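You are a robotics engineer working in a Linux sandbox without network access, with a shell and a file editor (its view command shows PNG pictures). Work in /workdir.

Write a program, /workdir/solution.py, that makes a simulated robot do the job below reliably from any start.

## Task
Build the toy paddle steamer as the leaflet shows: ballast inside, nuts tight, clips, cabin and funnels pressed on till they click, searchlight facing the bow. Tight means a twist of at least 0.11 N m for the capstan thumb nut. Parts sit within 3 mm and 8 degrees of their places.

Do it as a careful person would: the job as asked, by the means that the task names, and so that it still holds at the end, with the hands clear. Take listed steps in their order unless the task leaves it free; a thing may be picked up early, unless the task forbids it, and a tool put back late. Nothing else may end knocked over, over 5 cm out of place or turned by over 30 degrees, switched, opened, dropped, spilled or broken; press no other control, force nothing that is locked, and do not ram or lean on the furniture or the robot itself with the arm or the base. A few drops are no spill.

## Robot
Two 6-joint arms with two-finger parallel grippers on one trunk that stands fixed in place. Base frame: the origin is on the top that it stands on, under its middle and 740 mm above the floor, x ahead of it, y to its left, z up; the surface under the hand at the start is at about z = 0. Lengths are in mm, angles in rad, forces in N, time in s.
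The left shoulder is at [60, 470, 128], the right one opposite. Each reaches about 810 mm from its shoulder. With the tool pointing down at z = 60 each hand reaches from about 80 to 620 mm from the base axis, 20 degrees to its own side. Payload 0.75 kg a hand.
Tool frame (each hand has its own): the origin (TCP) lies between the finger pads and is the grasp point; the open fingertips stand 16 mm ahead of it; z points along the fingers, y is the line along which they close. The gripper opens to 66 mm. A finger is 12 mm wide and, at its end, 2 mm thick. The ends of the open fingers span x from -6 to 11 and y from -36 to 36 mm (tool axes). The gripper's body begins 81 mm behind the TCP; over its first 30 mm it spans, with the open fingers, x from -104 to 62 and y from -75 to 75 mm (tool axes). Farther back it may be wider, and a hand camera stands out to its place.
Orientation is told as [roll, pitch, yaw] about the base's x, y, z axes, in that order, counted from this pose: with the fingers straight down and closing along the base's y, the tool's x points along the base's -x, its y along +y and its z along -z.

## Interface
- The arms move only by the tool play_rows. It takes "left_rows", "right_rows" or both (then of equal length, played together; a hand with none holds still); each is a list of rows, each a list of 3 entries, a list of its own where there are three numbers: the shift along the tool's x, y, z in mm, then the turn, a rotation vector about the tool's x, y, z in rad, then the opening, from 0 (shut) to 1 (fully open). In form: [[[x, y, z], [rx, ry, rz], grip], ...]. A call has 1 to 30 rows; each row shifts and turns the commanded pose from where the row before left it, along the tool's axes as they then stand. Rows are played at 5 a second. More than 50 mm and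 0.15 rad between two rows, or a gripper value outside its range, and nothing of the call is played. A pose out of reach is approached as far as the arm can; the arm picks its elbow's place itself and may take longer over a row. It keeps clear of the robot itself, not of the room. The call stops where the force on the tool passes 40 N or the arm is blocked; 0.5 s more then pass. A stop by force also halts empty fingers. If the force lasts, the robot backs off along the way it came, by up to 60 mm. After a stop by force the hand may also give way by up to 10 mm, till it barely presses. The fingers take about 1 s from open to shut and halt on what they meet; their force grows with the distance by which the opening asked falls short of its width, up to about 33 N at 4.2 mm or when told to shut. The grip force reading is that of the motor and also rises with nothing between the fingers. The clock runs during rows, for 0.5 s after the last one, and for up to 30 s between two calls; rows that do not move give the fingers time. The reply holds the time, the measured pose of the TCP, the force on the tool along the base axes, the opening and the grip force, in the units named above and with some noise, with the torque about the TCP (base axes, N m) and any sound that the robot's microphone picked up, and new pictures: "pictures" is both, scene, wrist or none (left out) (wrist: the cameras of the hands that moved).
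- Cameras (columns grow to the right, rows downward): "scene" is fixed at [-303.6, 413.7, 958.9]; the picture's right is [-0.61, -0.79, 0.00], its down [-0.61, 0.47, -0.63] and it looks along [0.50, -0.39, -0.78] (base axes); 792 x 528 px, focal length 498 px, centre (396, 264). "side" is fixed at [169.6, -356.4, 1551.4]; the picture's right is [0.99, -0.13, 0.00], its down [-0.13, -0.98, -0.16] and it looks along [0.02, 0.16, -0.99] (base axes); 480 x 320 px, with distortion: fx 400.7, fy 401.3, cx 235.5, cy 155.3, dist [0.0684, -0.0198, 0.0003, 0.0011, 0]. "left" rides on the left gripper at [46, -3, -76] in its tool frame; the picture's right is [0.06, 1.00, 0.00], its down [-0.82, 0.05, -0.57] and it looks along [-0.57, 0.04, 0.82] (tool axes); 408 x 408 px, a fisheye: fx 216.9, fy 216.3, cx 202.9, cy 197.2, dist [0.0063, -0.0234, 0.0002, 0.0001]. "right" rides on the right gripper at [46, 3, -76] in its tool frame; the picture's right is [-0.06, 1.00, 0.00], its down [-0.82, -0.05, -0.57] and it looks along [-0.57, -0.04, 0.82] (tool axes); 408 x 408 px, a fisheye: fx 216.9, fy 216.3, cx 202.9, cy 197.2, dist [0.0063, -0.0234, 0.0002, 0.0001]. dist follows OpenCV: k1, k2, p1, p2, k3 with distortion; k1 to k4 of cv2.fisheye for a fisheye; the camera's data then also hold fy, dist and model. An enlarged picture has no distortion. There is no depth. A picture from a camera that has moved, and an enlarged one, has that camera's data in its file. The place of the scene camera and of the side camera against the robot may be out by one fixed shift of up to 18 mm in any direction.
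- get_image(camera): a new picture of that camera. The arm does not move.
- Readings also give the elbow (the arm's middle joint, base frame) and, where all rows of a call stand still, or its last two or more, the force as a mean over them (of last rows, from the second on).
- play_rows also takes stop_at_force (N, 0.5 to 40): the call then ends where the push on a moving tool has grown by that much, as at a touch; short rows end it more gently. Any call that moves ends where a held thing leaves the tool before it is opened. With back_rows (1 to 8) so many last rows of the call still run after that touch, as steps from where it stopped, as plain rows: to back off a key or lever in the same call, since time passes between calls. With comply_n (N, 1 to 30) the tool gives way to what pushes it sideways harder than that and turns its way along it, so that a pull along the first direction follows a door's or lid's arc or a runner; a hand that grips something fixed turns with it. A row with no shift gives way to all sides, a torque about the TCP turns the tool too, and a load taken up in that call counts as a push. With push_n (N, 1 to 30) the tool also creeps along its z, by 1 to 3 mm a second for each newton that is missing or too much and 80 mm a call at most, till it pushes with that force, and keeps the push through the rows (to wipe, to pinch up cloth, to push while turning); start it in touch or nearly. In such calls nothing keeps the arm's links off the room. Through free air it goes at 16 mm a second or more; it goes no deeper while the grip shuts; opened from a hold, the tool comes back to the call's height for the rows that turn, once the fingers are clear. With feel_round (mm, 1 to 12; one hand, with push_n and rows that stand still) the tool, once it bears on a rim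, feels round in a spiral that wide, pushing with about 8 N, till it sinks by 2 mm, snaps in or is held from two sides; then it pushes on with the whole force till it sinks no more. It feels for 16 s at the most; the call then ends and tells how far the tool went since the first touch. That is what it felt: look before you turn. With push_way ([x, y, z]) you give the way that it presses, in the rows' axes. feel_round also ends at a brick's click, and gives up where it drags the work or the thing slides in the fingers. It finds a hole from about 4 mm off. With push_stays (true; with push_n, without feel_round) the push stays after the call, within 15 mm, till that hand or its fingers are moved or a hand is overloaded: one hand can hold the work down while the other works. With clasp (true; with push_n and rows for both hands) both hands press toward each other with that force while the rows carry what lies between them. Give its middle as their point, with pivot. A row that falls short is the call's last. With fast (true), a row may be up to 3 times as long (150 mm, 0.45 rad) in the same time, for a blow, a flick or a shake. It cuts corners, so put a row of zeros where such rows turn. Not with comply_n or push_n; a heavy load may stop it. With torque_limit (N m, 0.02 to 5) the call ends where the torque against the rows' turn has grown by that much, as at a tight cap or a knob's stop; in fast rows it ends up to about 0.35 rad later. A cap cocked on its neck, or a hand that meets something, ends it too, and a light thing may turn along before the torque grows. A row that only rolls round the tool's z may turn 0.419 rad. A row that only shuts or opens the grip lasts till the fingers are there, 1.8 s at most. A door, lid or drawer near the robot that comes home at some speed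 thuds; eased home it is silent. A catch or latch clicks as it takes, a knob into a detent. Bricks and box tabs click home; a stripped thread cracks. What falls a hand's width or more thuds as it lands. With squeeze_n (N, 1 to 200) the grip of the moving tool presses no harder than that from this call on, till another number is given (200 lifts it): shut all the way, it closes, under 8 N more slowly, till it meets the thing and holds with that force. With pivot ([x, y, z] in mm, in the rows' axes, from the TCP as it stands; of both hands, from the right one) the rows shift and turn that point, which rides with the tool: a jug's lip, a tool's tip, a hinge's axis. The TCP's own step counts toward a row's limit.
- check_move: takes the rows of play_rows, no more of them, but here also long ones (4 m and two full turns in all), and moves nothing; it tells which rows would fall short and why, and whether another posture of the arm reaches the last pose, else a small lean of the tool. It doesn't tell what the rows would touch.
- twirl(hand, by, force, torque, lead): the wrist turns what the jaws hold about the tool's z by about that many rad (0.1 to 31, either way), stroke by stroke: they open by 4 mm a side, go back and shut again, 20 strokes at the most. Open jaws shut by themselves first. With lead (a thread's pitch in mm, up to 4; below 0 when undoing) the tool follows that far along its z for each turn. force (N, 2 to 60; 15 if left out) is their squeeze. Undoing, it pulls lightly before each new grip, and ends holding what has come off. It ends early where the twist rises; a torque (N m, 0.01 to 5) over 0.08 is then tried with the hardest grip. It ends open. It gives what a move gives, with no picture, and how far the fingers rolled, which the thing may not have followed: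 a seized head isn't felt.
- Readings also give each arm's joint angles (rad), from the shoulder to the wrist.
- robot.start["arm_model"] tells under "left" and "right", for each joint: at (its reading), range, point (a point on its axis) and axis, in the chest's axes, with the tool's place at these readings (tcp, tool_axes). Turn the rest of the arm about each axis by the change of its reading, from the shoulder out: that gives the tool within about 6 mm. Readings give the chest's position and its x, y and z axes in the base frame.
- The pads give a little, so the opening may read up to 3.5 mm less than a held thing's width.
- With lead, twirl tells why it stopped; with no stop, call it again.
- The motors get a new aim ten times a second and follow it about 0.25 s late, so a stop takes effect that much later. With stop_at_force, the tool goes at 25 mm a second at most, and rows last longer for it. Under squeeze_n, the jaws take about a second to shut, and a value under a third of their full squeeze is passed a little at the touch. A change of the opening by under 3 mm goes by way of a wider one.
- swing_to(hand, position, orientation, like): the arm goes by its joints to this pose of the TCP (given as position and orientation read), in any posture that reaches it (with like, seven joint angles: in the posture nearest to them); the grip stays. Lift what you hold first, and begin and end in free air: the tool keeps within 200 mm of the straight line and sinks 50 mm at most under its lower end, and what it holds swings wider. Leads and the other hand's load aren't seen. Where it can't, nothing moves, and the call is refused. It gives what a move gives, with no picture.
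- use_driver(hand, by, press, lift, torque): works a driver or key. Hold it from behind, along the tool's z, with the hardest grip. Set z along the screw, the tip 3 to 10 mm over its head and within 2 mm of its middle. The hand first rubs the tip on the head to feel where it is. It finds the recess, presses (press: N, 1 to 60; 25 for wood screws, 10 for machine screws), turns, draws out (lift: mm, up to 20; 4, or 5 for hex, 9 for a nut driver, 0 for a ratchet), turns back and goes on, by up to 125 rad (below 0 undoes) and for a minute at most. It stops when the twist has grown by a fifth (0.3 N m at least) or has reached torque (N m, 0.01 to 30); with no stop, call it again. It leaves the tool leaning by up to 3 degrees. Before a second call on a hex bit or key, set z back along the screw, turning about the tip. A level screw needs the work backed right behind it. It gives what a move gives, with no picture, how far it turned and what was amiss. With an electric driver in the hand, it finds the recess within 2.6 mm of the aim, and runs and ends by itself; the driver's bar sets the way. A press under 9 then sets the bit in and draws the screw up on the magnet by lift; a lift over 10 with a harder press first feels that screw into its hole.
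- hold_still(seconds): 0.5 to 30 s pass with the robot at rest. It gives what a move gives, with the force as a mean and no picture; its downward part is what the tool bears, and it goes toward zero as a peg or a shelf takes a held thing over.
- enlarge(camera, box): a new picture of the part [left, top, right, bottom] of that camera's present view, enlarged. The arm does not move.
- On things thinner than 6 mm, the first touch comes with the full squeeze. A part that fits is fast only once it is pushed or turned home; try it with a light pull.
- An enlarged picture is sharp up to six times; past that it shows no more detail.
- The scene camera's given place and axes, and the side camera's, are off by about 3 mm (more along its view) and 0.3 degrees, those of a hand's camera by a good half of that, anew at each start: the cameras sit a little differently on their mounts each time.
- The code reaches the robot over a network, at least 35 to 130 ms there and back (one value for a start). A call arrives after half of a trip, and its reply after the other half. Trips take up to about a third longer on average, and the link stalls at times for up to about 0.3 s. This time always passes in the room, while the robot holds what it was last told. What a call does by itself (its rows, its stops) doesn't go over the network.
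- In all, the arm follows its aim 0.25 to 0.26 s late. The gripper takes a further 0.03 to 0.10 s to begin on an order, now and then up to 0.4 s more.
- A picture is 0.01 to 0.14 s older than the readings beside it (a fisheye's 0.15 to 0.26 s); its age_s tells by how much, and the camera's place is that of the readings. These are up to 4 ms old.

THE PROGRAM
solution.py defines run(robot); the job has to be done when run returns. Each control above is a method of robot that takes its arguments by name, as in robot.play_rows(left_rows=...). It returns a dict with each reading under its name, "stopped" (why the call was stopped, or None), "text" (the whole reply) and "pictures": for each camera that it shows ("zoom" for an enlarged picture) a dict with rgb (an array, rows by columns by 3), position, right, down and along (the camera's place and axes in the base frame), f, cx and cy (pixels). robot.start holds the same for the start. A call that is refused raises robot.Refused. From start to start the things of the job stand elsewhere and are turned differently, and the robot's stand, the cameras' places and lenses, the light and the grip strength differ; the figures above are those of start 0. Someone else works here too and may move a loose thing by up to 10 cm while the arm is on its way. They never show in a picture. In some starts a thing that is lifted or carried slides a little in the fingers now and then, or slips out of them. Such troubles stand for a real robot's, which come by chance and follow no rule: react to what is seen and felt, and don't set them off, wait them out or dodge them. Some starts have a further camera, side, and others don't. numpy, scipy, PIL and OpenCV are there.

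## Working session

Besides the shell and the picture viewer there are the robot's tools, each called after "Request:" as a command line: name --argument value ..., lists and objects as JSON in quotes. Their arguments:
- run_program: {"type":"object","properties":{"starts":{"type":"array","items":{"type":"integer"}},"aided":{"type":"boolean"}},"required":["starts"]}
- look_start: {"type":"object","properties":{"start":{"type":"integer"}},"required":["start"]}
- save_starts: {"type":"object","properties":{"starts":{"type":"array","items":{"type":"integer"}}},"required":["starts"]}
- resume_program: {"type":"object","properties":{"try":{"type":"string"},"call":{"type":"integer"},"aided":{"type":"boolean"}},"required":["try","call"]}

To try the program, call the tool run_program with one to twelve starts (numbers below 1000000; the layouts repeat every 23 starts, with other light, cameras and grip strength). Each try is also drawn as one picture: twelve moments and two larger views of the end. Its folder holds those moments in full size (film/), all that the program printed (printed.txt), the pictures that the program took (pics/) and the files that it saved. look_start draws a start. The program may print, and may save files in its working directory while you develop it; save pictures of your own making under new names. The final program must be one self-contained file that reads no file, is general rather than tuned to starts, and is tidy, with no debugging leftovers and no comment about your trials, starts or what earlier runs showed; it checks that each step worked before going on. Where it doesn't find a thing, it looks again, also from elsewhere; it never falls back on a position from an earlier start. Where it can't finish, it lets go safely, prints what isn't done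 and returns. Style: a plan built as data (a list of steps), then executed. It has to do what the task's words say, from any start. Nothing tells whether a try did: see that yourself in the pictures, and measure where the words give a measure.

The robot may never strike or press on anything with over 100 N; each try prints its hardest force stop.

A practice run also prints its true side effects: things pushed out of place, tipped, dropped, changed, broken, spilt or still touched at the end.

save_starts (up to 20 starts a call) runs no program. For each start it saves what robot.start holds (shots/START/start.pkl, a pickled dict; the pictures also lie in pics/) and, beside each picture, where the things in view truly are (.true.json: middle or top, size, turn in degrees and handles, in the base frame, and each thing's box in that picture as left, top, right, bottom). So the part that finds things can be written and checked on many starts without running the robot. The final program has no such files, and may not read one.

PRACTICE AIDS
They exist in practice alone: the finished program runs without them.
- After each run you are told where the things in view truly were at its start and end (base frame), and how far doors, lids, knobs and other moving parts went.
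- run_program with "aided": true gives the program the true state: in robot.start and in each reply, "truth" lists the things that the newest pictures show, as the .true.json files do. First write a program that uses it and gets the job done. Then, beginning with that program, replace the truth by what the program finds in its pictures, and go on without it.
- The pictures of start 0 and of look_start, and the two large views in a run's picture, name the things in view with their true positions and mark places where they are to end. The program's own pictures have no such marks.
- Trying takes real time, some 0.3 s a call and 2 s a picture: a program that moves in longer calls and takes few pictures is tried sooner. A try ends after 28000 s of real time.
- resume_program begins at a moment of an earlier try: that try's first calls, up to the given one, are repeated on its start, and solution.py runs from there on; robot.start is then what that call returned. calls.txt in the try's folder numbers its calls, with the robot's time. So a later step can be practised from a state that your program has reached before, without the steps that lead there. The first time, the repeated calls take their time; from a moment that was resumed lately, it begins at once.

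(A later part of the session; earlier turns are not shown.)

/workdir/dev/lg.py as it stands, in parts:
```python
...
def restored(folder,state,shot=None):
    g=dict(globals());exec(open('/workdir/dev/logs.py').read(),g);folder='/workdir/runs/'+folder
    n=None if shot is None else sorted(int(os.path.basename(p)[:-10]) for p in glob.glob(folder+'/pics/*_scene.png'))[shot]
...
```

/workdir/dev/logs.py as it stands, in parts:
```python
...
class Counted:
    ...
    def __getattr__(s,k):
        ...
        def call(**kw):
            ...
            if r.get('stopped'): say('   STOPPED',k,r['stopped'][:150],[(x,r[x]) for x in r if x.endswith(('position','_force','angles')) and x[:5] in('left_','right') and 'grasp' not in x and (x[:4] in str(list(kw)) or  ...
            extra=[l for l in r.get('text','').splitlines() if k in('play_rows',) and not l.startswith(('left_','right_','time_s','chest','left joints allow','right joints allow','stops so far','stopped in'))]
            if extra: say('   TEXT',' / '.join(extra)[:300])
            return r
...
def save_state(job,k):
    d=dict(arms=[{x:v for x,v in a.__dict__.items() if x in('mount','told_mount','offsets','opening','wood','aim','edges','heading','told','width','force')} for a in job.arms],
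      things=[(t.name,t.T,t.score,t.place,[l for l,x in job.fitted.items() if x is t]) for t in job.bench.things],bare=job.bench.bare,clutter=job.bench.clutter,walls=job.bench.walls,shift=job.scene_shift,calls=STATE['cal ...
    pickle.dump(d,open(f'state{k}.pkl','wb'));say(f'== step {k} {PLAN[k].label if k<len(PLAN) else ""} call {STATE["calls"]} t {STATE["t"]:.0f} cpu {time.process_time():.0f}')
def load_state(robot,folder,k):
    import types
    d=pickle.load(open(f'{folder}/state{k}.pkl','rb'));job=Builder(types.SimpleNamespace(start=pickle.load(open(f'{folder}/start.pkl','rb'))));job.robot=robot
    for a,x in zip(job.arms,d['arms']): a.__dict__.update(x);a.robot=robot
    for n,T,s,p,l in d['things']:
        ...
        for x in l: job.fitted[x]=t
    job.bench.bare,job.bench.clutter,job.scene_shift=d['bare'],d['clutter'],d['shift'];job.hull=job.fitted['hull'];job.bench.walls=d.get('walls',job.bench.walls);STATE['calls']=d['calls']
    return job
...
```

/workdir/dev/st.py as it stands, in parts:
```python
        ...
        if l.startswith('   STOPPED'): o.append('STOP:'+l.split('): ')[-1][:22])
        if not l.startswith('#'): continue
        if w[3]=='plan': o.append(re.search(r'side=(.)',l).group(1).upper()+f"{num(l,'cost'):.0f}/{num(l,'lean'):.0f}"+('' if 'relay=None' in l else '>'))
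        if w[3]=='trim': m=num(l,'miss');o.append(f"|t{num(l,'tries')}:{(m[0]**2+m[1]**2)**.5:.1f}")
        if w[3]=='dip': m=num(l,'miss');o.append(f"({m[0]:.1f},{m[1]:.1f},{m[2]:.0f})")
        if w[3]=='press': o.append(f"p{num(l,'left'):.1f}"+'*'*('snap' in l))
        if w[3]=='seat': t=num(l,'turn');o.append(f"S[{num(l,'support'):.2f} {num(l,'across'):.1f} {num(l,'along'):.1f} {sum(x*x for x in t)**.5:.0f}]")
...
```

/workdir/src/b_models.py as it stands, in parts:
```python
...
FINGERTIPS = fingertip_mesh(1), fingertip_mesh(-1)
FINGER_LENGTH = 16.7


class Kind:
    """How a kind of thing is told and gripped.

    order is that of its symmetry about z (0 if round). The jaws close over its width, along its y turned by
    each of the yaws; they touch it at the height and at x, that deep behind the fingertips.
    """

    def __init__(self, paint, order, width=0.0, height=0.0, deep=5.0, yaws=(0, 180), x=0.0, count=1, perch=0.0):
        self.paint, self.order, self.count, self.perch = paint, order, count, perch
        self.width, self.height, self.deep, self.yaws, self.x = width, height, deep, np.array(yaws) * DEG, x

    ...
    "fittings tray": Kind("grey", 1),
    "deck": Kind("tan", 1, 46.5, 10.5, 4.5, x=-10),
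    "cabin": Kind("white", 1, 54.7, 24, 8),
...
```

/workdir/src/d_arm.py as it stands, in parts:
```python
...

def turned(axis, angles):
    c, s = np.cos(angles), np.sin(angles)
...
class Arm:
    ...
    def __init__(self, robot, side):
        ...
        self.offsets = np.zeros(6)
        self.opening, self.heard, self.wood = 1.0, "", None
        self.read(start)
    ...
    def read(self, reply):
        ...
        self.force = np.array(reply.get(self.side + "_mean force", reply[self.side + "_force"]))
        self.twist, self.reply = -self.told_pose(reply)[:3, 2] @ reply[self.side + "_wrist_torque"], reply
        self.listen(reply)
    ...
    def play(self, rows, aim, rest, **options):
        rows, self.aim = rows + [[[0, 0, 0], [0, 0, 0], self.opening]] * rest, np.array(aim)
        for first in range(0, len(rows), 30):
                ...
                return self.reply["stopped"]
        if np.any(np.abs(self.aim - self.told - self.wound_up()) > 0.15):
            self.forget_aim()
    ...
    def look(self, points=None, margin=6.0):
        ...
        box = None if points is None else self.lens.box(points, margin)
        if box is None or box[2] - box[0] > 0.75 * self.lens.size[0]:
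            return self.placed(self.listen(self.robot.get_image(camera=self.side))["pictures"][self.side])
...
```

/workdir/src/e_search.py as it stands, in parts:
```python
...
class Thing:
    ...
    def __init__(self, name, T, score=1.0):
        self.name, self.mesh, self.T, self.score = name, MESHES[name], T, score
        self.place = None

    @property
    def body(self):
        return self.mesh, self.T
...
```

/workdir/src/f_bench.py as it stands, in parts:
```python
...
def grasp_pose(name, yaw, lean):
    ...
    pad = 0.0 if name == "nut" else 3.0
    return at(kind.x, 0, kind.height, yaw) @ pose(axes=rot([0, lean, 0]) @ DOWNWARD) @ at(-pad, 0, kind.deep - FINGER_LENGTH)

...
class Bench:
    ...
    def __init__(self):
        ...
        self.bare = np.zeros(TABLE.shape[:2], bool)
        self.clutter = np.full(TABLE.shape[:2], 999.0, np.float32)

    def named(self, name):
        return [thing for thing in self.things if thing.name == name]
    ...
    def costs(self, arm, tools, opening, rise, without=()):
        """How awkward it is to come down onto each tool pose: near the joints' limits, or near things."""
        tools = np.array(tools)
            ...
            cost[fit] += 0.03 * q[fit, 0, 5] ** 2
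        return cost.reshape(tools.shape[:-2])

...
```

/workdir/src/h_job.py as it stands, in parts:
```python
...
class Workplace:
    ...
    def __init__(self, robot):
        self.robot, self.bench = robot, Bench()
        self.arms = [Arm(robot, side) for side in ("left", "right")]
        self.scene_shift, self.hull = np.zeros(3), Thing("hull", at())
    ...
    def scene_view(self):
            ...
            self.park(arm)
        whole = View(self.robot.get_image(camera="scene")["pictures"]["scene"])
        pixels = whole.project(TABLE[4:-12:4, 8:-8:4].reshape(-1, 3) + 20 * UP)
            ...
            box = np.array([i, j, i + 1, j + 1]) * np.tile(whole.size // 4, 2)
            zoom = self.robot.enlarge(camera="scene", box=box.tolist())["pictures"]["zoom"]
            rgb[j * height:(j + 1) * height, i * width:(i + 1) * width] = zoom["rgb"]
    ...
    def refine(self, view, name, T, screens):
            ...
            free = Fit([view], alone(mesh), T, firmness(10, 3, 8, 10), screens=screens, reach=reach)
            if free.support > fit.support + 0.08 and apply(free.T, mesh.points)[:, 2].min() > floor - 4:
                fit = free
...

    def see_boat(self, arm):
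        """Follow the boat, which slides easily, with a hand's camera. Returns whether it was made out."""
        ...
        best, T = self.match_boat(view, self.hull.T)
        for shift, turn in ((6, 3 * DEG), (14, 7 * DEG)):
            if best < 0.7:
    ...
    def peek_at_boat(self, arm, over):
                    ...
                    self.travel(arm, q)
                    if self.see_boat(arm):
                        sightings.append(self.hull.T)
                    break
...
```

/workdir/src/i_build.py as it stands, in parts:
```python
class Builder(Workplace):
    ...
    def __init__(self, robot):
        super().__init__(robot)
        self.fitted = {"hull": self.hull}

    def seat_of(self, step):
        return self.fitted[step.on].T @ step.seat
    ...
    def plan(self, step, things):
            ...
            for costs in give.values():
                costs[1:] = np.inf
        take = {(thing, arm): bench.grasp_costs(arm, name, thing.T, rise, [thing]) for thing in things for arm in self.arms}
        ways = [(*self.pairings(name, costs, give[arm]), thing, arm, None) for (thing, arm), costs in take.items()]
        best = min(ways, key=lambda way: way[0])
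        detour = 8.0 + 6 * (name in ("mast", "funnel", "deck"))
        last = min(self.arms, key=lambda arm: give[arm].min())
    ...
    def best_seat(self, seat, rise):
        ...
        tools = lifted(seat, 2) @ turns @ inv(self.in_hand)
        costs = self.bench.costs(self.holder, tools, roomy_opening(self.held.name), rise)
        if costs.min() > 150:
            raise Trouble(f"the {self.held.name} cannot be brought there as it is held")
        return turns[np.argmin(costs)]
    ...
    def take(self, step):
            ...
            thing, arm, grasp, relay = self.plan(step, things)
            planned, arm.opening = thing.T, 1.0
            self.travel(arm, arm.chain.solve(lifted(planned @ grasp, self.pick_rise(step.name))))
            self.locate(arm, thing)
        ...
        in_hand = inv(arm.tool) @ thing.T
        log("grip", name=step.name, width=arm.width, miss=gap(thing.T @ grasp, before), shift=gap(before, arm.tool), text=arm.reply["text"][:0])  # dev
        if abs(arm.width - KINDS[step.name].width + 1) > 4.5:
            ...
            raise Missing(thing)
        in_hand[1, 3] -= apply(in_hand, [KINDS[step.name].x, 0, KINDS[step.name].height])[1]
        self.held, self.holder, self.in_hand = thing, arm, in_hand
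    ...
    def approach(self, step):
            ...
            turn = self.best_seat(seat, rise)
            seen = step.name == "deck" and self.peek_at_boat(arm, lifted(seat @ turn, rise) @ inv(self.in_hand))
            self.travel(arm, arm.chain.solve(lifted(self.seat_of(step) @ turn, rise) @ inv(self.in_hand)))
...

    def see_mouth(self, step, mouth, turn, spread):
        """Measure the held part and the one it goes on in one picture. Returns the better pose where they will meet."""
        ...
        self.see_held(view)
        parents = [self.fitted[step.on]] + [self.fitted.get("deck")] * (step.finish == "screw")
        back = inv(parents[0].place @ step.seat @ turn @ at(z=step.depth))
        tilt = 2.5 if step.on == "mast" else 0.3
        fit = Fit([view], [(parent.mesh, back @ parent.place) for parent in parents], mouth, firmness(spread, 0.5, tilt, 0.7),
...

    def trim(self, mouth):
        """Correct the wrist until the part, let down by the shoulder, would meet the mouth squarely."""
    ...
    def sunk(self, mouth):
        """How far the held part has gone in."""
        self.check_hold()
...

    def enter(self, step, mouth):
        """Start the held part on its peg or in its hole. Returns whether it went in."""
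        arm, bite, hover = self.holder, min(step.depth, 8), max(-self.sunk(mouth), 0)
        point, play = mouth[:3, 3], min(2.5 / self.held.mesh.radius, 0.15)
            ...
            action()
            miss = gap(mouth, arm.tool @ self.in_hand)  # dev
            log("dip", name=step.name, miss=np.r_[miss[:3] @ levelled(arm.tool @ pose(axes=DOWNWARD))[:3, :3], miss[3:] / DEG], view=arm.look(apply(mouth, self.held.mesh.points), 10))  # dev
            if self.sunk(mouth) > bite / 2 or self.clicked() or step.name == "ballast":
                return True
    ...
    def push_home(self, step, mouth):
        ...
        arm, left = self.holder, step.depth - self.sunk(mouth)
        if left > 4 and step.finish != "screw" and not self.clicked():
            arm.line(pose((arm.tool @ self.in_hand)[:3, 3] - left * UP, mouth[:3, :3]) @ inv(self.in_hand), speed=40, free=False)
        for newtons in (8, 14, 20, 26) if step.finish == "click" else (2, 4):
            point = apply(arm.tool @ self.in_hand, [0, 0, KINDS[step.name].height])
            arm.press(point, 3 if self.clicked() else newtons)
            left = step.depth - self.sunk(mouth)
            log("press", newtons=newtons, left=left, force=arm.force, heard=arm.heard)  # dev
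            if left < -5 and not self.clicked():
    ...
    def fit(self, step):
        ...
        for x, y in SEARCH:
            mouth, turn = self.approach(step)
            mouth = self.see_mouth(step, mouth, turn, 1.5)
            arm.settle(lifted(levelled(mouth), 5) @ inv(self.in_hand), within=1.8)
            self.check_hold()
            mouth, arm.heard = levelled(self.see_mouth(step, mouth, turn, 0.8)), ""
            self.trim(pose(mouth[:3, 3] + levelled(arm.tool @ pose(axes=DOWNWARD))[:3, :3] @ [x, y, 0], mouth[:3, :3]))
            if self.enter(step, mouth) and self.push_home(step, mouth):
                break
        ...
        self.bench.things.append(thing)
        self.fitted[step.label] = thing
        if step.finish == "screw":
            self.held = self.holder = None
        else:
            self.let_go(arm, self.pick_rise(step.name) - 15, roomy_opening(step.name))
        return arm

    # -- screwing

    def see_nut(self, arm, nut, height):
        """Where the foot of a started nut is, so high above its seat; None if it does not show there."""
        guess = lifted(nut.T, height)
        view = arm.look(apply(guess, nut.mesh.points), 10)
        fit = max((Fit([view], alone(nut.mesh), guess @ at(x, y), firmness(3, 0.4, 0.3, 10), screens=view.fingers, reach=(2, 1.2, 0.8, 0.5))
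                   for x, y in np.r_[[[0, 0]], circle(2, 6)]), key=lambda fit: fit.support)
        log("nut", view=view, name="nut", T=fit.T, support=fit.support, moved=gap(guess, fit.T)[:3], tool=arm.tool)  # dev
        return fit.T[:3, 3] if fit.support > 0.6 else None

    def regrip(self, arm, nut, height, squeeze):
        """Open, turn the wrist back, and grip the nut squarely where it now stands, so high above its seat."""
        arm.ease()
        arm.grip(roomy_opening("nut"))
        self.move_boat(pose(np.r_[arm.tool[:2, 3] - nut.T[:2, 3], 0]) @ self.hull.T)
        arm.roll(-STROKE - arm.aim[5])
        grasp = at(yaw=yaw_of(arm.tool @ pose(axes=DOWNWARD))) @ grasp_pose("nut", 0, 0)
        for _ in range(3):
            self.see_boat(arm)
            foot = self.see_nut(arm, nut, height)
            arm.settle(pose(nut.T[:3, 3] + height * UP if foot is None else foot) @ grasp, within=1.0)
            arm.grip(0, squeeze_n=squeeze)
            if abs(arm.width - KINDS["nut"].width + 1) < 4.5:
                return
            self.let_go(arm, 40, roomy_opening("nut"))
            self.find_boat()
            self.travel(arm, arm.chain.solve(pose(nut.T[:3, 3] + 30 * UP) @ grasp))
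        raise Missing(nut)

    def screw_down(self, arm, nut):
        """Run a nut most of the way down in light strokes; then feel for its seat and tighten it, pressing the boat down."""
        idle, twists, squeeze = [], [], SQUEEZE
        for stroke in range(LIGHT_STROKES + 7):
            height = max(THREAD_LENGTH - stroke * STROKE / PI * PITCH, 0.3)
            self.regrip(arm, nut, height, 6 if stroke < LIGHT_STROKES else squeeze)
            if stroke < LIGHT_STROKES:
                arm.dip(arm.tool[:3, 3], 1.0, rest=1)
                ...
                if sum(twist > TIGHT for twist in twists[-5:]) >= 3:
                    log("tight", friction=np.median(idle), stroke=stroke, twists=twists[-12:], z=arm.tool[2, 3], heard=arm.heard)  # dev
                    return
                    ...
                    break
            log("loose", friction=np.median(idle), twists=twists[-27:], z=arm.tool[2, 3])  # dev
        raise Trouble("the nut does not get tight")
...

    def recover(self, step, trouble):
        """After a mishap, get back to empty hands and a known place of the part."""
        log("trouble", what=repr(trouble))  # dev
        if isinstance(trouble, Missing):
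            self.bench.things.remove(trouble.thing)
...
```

View /workdir/pics/m.png

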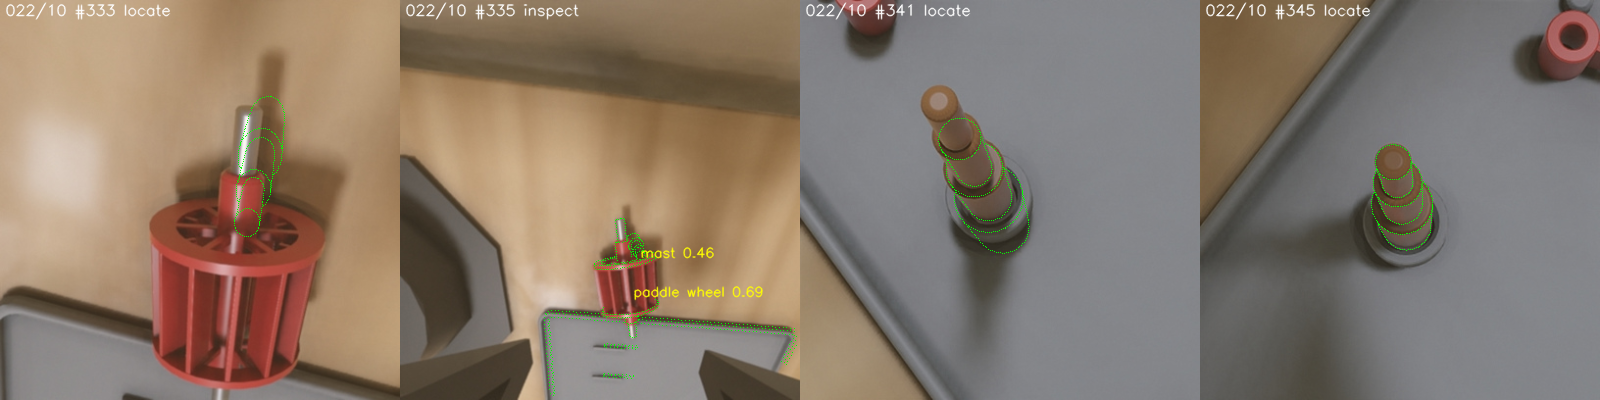

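```bash
cd /workdir && cat > /tmp/e1.py <<'EOF'
exec(open('/workdir/dev/ed.py').read())
edit('src/b_models.py',
 ('FINGER_LENGTH = 16.7\n','''FINGER_LENGTH = 16.7
BOW_HOLE, CLIP_LINE = 59.2, -174.5   # along the deck
ROUND_HOLE = Mesh(tube("tan", 30, 3.55, 0, 4))
PEEPHOLE = Mesh(tube("tan", 30, 3.25, 0, 4))
STUD_TIP = Mesh(lathe("steel", [(2.9, -14), (2.9, -1.1), (1.85, 0), (0, 0)]))
'''),
 ('Kind("tan", 1, 46.5, 10.5, 4.5, x=-10)','Kind("tan", 1, 46.5, 10.5, 4.5)'),
 ('each of the yaws; they touch it at the height and at x, that deep behind the fingertips.','each of the yaws; they touch it at the height, that deep behind the fingertips.'),
 ('yaws=(0, 180), x=0.0, count=1','yaws=(0, 180), count=1'),
 ('self.width, self.height, self.deep, self.yaws, self.x = width, height, deep, np.array(yaws) * DEG, x','self.width, self.height, self.deep, self.yaws = width, height, deep, np.array(yaws) * DEG'),
)
edit('src/d_arm.py',
 ('def turned(axis, angles):','''class Listening:
    """The robot, with a count of the snap fits that its microphone has heard take and come loose."""

    def __init__(self, robot):
        self.robot, self.start, self.snaps, self.pops = robot, robot.start, 0, 0

    def call(self, control, **arguments):
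        try:
            reply = getattr(self.robot, control)(**arguments)
        except self.robot.Refused as refusal:
            raise Trouble(f"the robot refuses: {refusal}") from refusal
        heard = " ".join(line for line in reply.get("text", "").splitlines() if line.startswith("heard"))
        self.snaps += heard.count("snap")
        self.pops += heard.count("pop")
        return reply

    def picture(self, camera, box=None):
        if box is None:
            return self.call("get_image", camera=camera)["pictures"][camera]
        return self.call("enlarge", camera=camera, box=box)["pictures"]["zoom"]


def turned(axis, angles):'''),
 ('self.opening, self.heard, self.wood = 1.0, "", None','self.opening, self.wood = 1.0, None'),
 (('        self.twist, self.reply =','    @property\n    def q(self)'),'''        self.twist = -self.told_pose(reply)[:3, 2] @ reply[self.side + "_wrist_torque"]
        self.reply = reply  # dev
        trace(self)  # dev

'''),
 (('        rows, self.aim = rows + [[[0, 0, 0]','        if np.any(np.abs(self.aim - self.told - self.wound_up())'),'''        rows = rows + [[[0, 0, 0], [0, 0, 0], self.opening]] * rest
        for first in range(0, len(rows), 30):
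            reply = self.robot.call("play_rows", **{self.side + "_rows": rows[first:first + 30]}, **options)
            self.aim = np.array(aim)
            self.read(reply)
            if reply["stopped"]:
                self.forget_aim()
                return reply["stopped"]
'''),
 (('        if box is None or box[2] - box[0] > 0.75',None),'''        whole = box is None or box[2] - box[0] > 0.75 * self.lens.size[0]
        return self.placed(self.robot.picture(self.side, None if whole else box))
'''),
)
edit('src/f_bench.py',
 ('return at(kind.x, 0, kind.height, yaw)','return at(0, 0, kind.height, yaw)'),
 ('        self.clutter = np.full(TABLE.shape[:2], 999.0, np.float32)\n','        self.clutter = np.full(TABLE.shape[:2], 999.0, np.float32)\n        self.shunned = []\n'),
 ('is to come down onto each tool pose: near the joints\' limits, or near things.','is to come down onto each tool pose: near the joints\' limits or things, or tried in vain.'),
 ('        return cost.reshape(tools.shape[:-2])','''        for T in self.shunned:
            cost += 5 * (norm(flat[:, :3, 3] - T[:3, 3]) < 25) * (norm((flat - T)[:, :3, :3].reshape(-1, 9)) < 0.4)
        return cost.reshape(tools.shape[:-2])'''),
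)
edit('src/h_job.py',
 ('''        self.robot, self.bench = robot, Bench()
        self.arms = [Arm(robot, side) for side in ("left", "right")]''','''        self.robot, self.bench = Listening(robot), Bench()
        self.arms = [Arm(self.robot, side) for side in ("left", "right")]'''),
 ('View(self.robot.get_image(camera="scene")["pictures"]["scene"])','View(self.robot.picture("scene"))'),
 ('self.robot.enlarge(camera="scene", box=box.tolist())["pictures"]["zoom"]','self.robot.picture("scene", box.tolist())'),
 ('if free.support > fit.support + 0.08 and apply(free.T, mesh.points)[:, 2].min() > floor - 4:','if free.support > fit.support + 0.08 and -4 < apply(free.T, mesh.points)[:, 2].min() - floor < 10:'),
 ('    def see_boat(self, arm):','    def see_boat(self, arm, strays=((6, 3 * DEG), (14, 7 * DEG))):'),
 ('for shift, turn in ((6, 3 * DEG), (14, 7 * DEG)):','for shift, turn in strays:'),
 ('                    if self.see_boat(arm):\n                        sightings','                    if self.see_boat(arm, strays=()):\n                        sightings'),
)
edit('src/i_build.py',
 ('        self.fitted = {"hull": self.hull}\n','''        self.fitted = {"hull": self.hull}
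        self.worker, self.aimed_at, self.snaps_before, self.unheard = None, None, 0, 0
'''),
 ('''                costs[1:] = np.inf
''','''                costs[1:] = np.inf
        if name == "deck":   # only this way round does the camera see through the bow hole
            for costs in give.values():
                costs[:, 0] += 60
'''),
 ('''        costs = self.bench.costs(self.holder, tools, roomy_opening(self.held.name), rise)
''','''        costs = self.bench.costs(self.holder, tools, roomy_opening(self.held.name), rise)
        self.aimed_at = tools[np.argmin(costs)]
'''),
 ('            planned, arm.opening = thing.T, 1.0\n','            planned, self.aimed_at, arm.opening = thing.T, thing.T @ grasp, 1.0\n'),
 ('shift=gap(before, arm.tool), text=arm.reply["text"][:0])','shift=gap(before, arm.tool))'),
 ('[KINDS[step.name].x, 0, KINDS[step.name].height]','[0, 0, KINDS[step.name].height]'),
 (('            seen = step.name == "deck" and self.peek','    def see_mouth'),'''            hidden = step.name == "deck"
            if hidden and not self.peek_at_boat(arm, lifted(seat @ turn, rise) @ inv(self.in_hand)):
                self.find_boat()
            self.travel(arm, arm.chain.solve(lifted(self.seat_of(step) @ turn, rise) @ inv(self.in_hand)))
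            if not hidden and not self.see_boat(arm):
                self.find_boat()
            elif norm(gap(seat, self.seat_of(step))[:3]) < 10:
                return self.seat_of(step) @ turn @ at(z=step.depth), turn
        raise Trouble("the boat cannot be made out from above")

    def hover(self, mouth):
        self.holder.settle(lifted(levelled(mouth), 5) @ inv(self.in_hand), within=1.8)
        self.check_hold()

'''),
 ('''[self.fitted.get("deck")] * (step.finish == "screw")
''','''[self.fitted.get("deck")] * (step.finish == "screw")
        parents += self.bench.named("clip")[:2] * (step.name == "deck")
'''),
 ('    def trim(self, mouth):','''    def see_stud(self, mouth):
        """Turn the deck's pose over the hull till its bow hole is over the stud seen through it; None if none shows."""
        arm, belief = self.holder, firmness(2, 0.3, 0.1, 0.1)
        sight = apply(mouth, [BOW_HOLE, 0, 0]) - arm.camera()[:3, 3]
        starts = [at(*xy) for xy in np.r_[[[0, 0]], circle(1, 6), circle(2, 12), circle(3, 18)]]

        def rating(fit):
            return (fit.support - 0.45) * fit.seen ** 0.5

        for x, y in (0, 0), (5, 0), (-5, 0), (0, 5), (0, -5):
            self.hover(at(*sight[:2] * 7 / sight[2]) @ mouth @ at(x, y))
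            guess = arm.tool @ self.in_hand @ at(BOW_HOLE)
            view = arm.look(guess[None, :3, 3]).crop(guess[:3, 3], 8)
            hole = max((Fit([view], alone(ROUND_HOLE), guess @ start, belief, reach=(1, 0.6, 0.3)) for start in starts[:19]), key=rating)
            stud = max((Fit([view], alone(STUD_TIP), levelled(hole.T, mouth[2, 3]) @ start, belief, screens=[(PEEPHOLE, hole.T)],
                            reach=(0.8, 0.5, 0.3)) for start in starts), key=rating)
            along, across, _ = apply(inv(mouth @ at(BOW_HOLE)), (guess + stud.T - hole.T)[:3, 3])
            log("stud", view=view, name="deck", T=hole.T @ at(-BOW_HOLE), hole=hole.support, off=gap(guess, hole.T)[:2] @ mouth[:2, :2], rating=rating(stud), moved=[along, across])  # dev
            if hole.support > 0.7 and rating(stud) > 2.8:
                return mouth @ at(CLIP_LINE + along, 0, 0, across / (BOW_HOLE - CLIP_LINE)) @ at(-CLIP_LINE)
        return None

    def line_up(self, step, x, y):
        """Bring the held part just over its seat, so far off. Returns where they meet and the look-alike turn chosen."""
        arm = self.holder
        for _ in range(3):
            mouth, turn = self.approach(step)
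            self.hover(self.see_mouth(step, mouth, turn, 1.5))
            mouth = levelled(self.see_mouth(step, mouth, turn, 1.0))
            if step.name != "deck":
                self.trim(at(*levelled(arm.tool @ pose(axes=DOWNWARD))[:2, :2] @ [x, y]) @ mouth)
                return mouth, turn
            mouth = self.see_stud(mouth)
            if mouth is not None:
                self.hover(mouth)
                self.trim(mouth @ at(BOW_HOLE + y, 0, 0, x / 85) @ at(-BOW_HOLE))
                return mouth, turn
            self.find_boat()
        raise Trouble("the stud does not show through the deck's hole")

    def trim(self, mouth):'''),
 (('        """How far the held part has gone in."""','    def enter('),'''        """How far the held part has gone in; the deck, at the higher of its holes."""
        self.check_hold()
        points = [[BOW_HOLE, 0, 0], [-107, 0, 0]] if self.held.name == "deck" else [[0, 0, 0]]
        return mouth[2, 3] - apply(self.holder.tool @ self.in_hand, points)[:, 2].max()

    def clicked(self):
        return self.robot.snaps > self.snaps_before

'''),
 (('        arm, bite, hover = self.holder','            miss = gap(mouth, arm.tool @ self.in_hand)  # dev'),'''        arm, bite, hover = self.holder, np.clip(step.depth - 1, 7, 10), max(-self.sunk(mouth), 0)
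        point, play = mouth[:3, 3], min(2.5 / self.held.mesh.radius, 0.15)
        pivot = apply(mouth, [BOW_HOLE * (step.name == "deck"), 0, 0])
        for action in (lambda: arm.dip(point + hover * UP, hover + bite, hover + 2), lambda: arm.wiggle(pivot, play),
                       lambda: arm.press(point, 2.0) or arm.wiggle(pivot, play)):
            action()
            if step.name == "deck":
                self.see_held(arm.look())
'''),
 ('if self.sunk(mouth) > bite / 2 or','if self.sunk(mouth) > min(step.depth / 2, 4) or'),
 ('''        if left > 4 and step.finish != "screw" and not self.clicked():''','''        if left < 3 and step.finish == "lay":
            return True
        if left > 4 and step.finish != "screw" and not self.clicked():'''),
 ('force=arm.force, heard=arm.heard)','force=arm.force, heard="snap" * self.clicked())'),
 (('            mouth, turn = self.approach(step)\n            mouth = self.see_mouth(step, mouth, turn, 1.5)','            if self.enter(step, mouth) and'),'''            mouth, turn = self.line_up(step, x, y)
            self.snaps_before = self.robot.snaps
'''),
 ('''        self.fitted[step.label] = thing
''','''        self.fitted[step.label], self.worker = thing, arm
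'''),
 ('''roomy_opening(step.name))
        return arm
''','''roomy_opening(step.name))

    # -- pressing home again

    def sprung(self):
        """How many of the parts that have clicked have been heard to come loose again."""
        due = sum(step.finish == "click" and step.label in self.fitted for step in PLAN)
        return due - self.robot.snaps + self.robot.pops - self.unheard

    def press_again(self, thing, newtons):
        """Press on a fitted part with the fingertips; on the cabin, by its roof once that is on."""
        spot, opening = at(z=thing.mesh.points[:, 2].max()), 0
        if thing.name == "cabin":
            spot, opening = (at(-28, 0, 67), 32) if "roof" in self.fitted else (at(-28, 0, 42), 0)
        under = [other for other in self.fitted.values() if norm(other.T[:2, 3] - (thing.T @ spot)[:2, 3]) < 5] + [thing]
        tools = np.array([spot @ at(yaw=yaw * DEG) @ pose(axes=rot([0, lean, 0]) @ DOWNWARD) @ at(-4, 0, -FINGER_LENGTH)
                          for lean in LEANS[:5] for yaw in SQUARELY])
        costs = np.array([self.bench.costs(arm, thing.T @ tools, opening, 40, under) + np.arange(20) // 4 for arm in self.arms])
        if costs.min() > 150:
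            return
        side, best = np.unravel_index(np.argmin(costs), costs.shape)
        arm = self.arms[side]
        for _ in range(2):
            self.travel(arm, arm.chain.solve(lifted(thing.T @ tools[best], 45)))
            arm.grip(FULL_OPENING)
            if self.see_boat(arm):
                break
            self.find_boat()
        arm.grip(opening)
        arm.settle(lifted(thing.T @ tools[best], 4), within=1.0)
        point = (thing.T @ spot)[:3, 3]
        arm.dip(point, 6)
        for share in (0.6, 1.0):
            if self.sprung() > 0:
                arm.press(point, share * newtons)
        log("again", name=thing.name, newtons=newtons, cost=costs.min(), miss=gap(thing.T @ tools[best], arm.tool)[:3], force=arm.force, sprung=self.sprung(), view=arm.look(point[None], 30))  # dev
        arm.ease()
        arm.rise(45)
        arm.grip(FULL_OPENING)

    def make_fast(self):
        """Press the snap fits home in turn, the cabin first, until as many have clicked as have come loose."""
        snapped = [self.fitted[step.label] for step in PLAN[::-1] if step.finish == "click" and step.label in self.fitted]
        for newtons, thing in itertools.product((9, 14, 20), sorted(snapped, key=lambda thing: thing.name != "cabin")):
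            if self.sprung() > 0:
                self.press_again(thing, newtons)
        self.unheard += self.sprung()
'''),
 ('z=arm.tool[2, 3], heard=arm.heard)','z=arm.tool[2, 3])'),
 (('    def recover(self, step, trouble):',None),'''    def recover(self, step, trouble):
        """After a mishap, get back to empty hands and a known place of the part."""
        log("trouble", what=repr(trouble))  # dev
        self.bench.shunned += [] if self.aimed_at is None else [self.aimed_at]
        if isinstance(trouble, Missing):
            self.bench.things.remove(trouble.thing)
            self.fitted.pop(step.label, None)
            self.find_again(step.name, trouble.thing.middle)
        elif self.held:
            arm = self.holder
            arm.ease()
            where = apply(arm.tool @ self.in_hand, self.held.mesh.middle)
            arm.rise(30)
            try:
                self.check_hold()
                self.put_aside()
            except Lost:
                self.let_go(arm, 20)
                self.find_again(step.name, where)
        else:
            self.draw_back()

    def draw_back(self):
        for arm in self.arms:
            if arm.tool[2, 3] < 200:
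                arm.ease()
                arm.rise(30)

    def attempt(self, step):
        """Carry a step on from where it stands. Returns whether it is done, rather than the part passed on."""
        if step.label not in self.fitted:
            relay = self.take(step)
            if relay is not None:
                self.set_down(relay)
                return False
            self.fit(step)
        thing = self.fitted[step.label]
        if step.finish == "screw" and not thing.tight:
            self.tighten(self.worker, thing)
        self.check_seat(self.worker, step)
        self.make_fast()
        return True

    def do(self, step):
        """Carry out a step of the plan, going on anew after a mishap."""
        trouble, self.bench.shunned, self.aimed_at = None, [], None
        for _ in range(10):
            try:
                if trouble:
                    self.recover(step, trouble)
                trouble = None
                if self.attempt(step):
                    return
            except Trouble as mishap:
                trouble = mishap
        raise Trouble(f"the {step.label} cannot be brought to its place ({trouble})")

    def stand_clear(self):
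        """Put down whatever is still held, and take the hands away."""
        for action in [self.draw_back] + [self.put_aside] * bool(self.held) + [lambda arm=arm: self.park(arm) for arm in self.arms]:
            try:
                action()
            except Trouble as trouble:
                print(f"While standing clear: {trouble}.")
'''),
 ('''                    log("tight"''','''                    nut.tight = True
                    log("tight"'''),
)
edit('src/e_search.py',('        self.place = None\n','        self.place, self.tight = None, False\n'))
edit('src/j_plan.py',('at(z=11), 10, "click")','at(z=11), 10, "lay")'),
 ('''at(z=82), 22, "lay"),
]''','''at(z=82), 22, "lay"),
]


def run(robot):
    job, undone = Builder(robot), list(PLAN)
    try:
        job.survey()
        while undone:
            job.do(undone[0])
            undone.pop(0)
    except Trouble as trouble:
        print(f"Stopped: {trouble}. Not done: {', '.join(step.label for step in undone)}.")
    job.stand_clear()
    if job.unheard > 0:
        print("A part that came loose has not been heard to click home again.")'''))
edit('dev/logs.py',("if k in('play_rows',) and not l.startswith(","if (k in('play_rows',) or l.startswith('heard')) and not l.startswith("),
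 ("say('   TEXT',' / '.join(extra)[:300])","say('   TEXT',' / '.join(extra)[:300],k,STATE['calls'])"),
 ("job.robot=robot\n","job.robot.robot=robot\n"),("a.__dict__.update(x);a.robot=robot","a.__dict__.update(x)"),
 ("job.bench.walls=d.get('walls',job.bench.walls);","job.bench.walls=d.get('walls',job.bench.walls);job.unheard=job.sprung()-d.get('sprung',0);"),
 ("calls=STATE['calls'],step=k)","calls=STATE['calls'],step=k,sprung=job.sprung())"))
edit('dev/st.py',("        if not l.startswith('#'): continue\n","        if 'heard: ' in l and 'TEXT' in l: o.append(l.split('heard: ')[1].split(' play_rows')[0].strip().upper())\n        if not l.startswith('#'): continue\n        if w[3]=='stud': m=num(l,'moved');o.append(f\"st{num(l,'rating'):.1f}[{m[0]:.1f},{m[1]:.1f}]\")\n        if w[3]=='again': o.append('again:'+w[4][5:]+str(num(l,'newtons'))+'>'+str(num(l,'sprung')))\n        if w[3]=='findboat': o.append('FB')\n"),
 ("+'*'*('snap' in l)",""))
EOF
python3 /tmp/e1.py; cat dev/build.py; grep -n "heard\|\.x\b" src/*.py | grep -v "^src/d_arm\|^src/g_" | cut -c1-140; cat > dev/run11.py <<'EOF'
@guarded
def run(robot):
    pickle.dump(dict(robot.start),open('start.pkl','wb'));job=Builder(Counted(robot))
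    job.survey()
    say([(t.name,t.T[:2,3].round().tolist(),round(t.score,2)) for t in job.bench.things],job.bench.wanted())
    for k,step in enumerate(PLAN):
        save_state(job,k);job.do(step)
    save_state(job,k+1);job.stand_clear();print('done; unheard',job.unheard,'snaps',job.robot.snaps,'pops',job.robot.pops)
EOF
```

```text
import sys,glob,re
# usage: build.py final | build.py [extra dev files...]
final=sys.argv[1:]==['final']
s=''.join(open(f).read() for f in sorted(glob.glob('/workdir/src/*.py')))
if final: s=''.join(l for l in s.splitlines(True) if not l.rstrip().endswith('# dev'))
else: s+=''.join('\n\n'+open(f).read() for f in sys.argv[1:])
compile(s,'solution.py','exec');open('/workdir/solution.py','w').write(s);print(len(s.splitlines()),'lines')
src/i_build.py:9:        self.worker, self.aimed_at, self.snaps_before, self.unheard = None, None, 0, 0
src/i_build.py:268:            log("press", newtons=newtons, left=left, force=arm.force, heard="snap" * self.clicked())  # dev
src/i_build.py:302:        """How many of the parts that have clicked have been heard to come loose again."""
src/i_build.py:304:        return due - self.robot.snaps + self.robot.pops - self.unheard
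src/i_build.py:343:        self.unheard += self.sprung()
src/j_plan.py:46:    if job.unheard > 0:
src/j_plan.py:47:        print("A part that came loose has not been heard to click home again.")
```

```bash
cd /workdir && cat > /tmp/e2.py <<'EOF'
exec(open('/workdir/dev/ed.py').read())
edit('src/i_build.py',
 ('parents += self.bench.named("clip")[:2] * (step.name == "deck")','parents += [thing for thing in self.fitted.values() if thing.name == "clip" and step.name == "deck"]'),
 ('self.see_mouth(step, mouth, turn, 1.0)','self.see_mouth(step, mouth, turn, 0.8)'),
 ('''            if hole.support > 0.7 and rating(stud) > 2.8:
''','''            if hole.support < 0.7:
                return mouth
            if rating(stud) > 2.8:
'''))
EOF
python3 /tmp/e2.py; python3 dev/build.py final && python3 -m pyflakes solution.py 2>&1 | head; cat > /tmp/t1.py <<'EOF'
exec(open('/workdir/dev/lg.py').read().split("if __name__")[0])
job=restored('022_start10',19)
print(job.sprung(),list(job.fitted))
class Stop(Exception): pass
def travel(arm,q): print(arm.side,q.round(2));raise Stop
job.travel=travel
for l in('cabin','port funnel'):
    try: job.press_again(job.fitted[l],9)
    except Stop: pass
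EOF
python3 /tmp/t1.py; python3 dev/build.py dev/logs.py dev/run11.py
```

```text
2372 lines
python3.13: No module named pyflakes
2463 lines
Traceback (most recent call last):
  File "/tmp/t1.py", line 2, in <module>
    job=restored('022_start10',19)
        ^^^^^^^^
NameError: name 'restored' is not defined
```

```bash
cd /workdir && sed -i "1s/.*/exec(open('\/workdir\/dev\/lg.py').read())/" /tmp/t1.py && python3 /tmp/t1.py; cat > dev/names.py <<'EOF'
# undefined / unused names in the final build
import ast,builtins,re,sys
s=open('/workdir/solution.py').read();t=ast.parse(s)
defined={n.id for n in ast.walk(t) if isinstance(n,ast.Name) and isinstance(n.ctx,ast.Store)}|{n.name for n in ast.walk(t) if isinstance(n,(ast.FunctionDef,ast.ClassDef,ast.ExceptHandler))}|{n.arg for n in ast.walk(t) if isinstance(n,ast.arg)}|{(n.asname or n.name) for n in ast.walk(t) if isinstance(n,ast.alias)}|set(dir(builtins))
print('undefined',{n.id for n in ast.walk(t) if isinstance(n,ast.Name)}-defined)
attrs={n.attr for n in ast.walk(t) if isinstance(n,ast.Attribute) and isinstance(n.value,ast.Name) and n.value.id=='self' and isinstance(n.ctx,ast.Load)}
print('attrs never set',attrs-defined-{n.attr for n in ast.walk(t) if isinstance(n,ast.Attribute) and isinstance(n.ctx,ast.Store)})
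print('used once',[w for w in (defined-set(dir(builtins))-{None})|{n.attr for n in ast.walk(t) if isinstance(n,ast.Attribute) and isinstance(n.ctx,ast.Store)} if len(re.findall(r'\b'+w+r'\b',s))==1])
EOF
python3 dev/build.py final; python3 dev/names.py; python3 dev/build.py dev/logs.py dev/run11.py
```

```text
0 ['hull', 'deck', 'stern nut', 'bow nut', 'cabin', 'port funnel', 'wheelhouse', 'port crown', 'roof', 'mast', 'searchlight', 'basket']
right [ 1.01  0.68  0.87  0.01  1.59 -0.43]
left [-1.14  0.74  0.64  0.14  1.67  2.15]
2372 lines
undefined set()
attrs never set set()
used once ['tilt_of']
2463 lines
```

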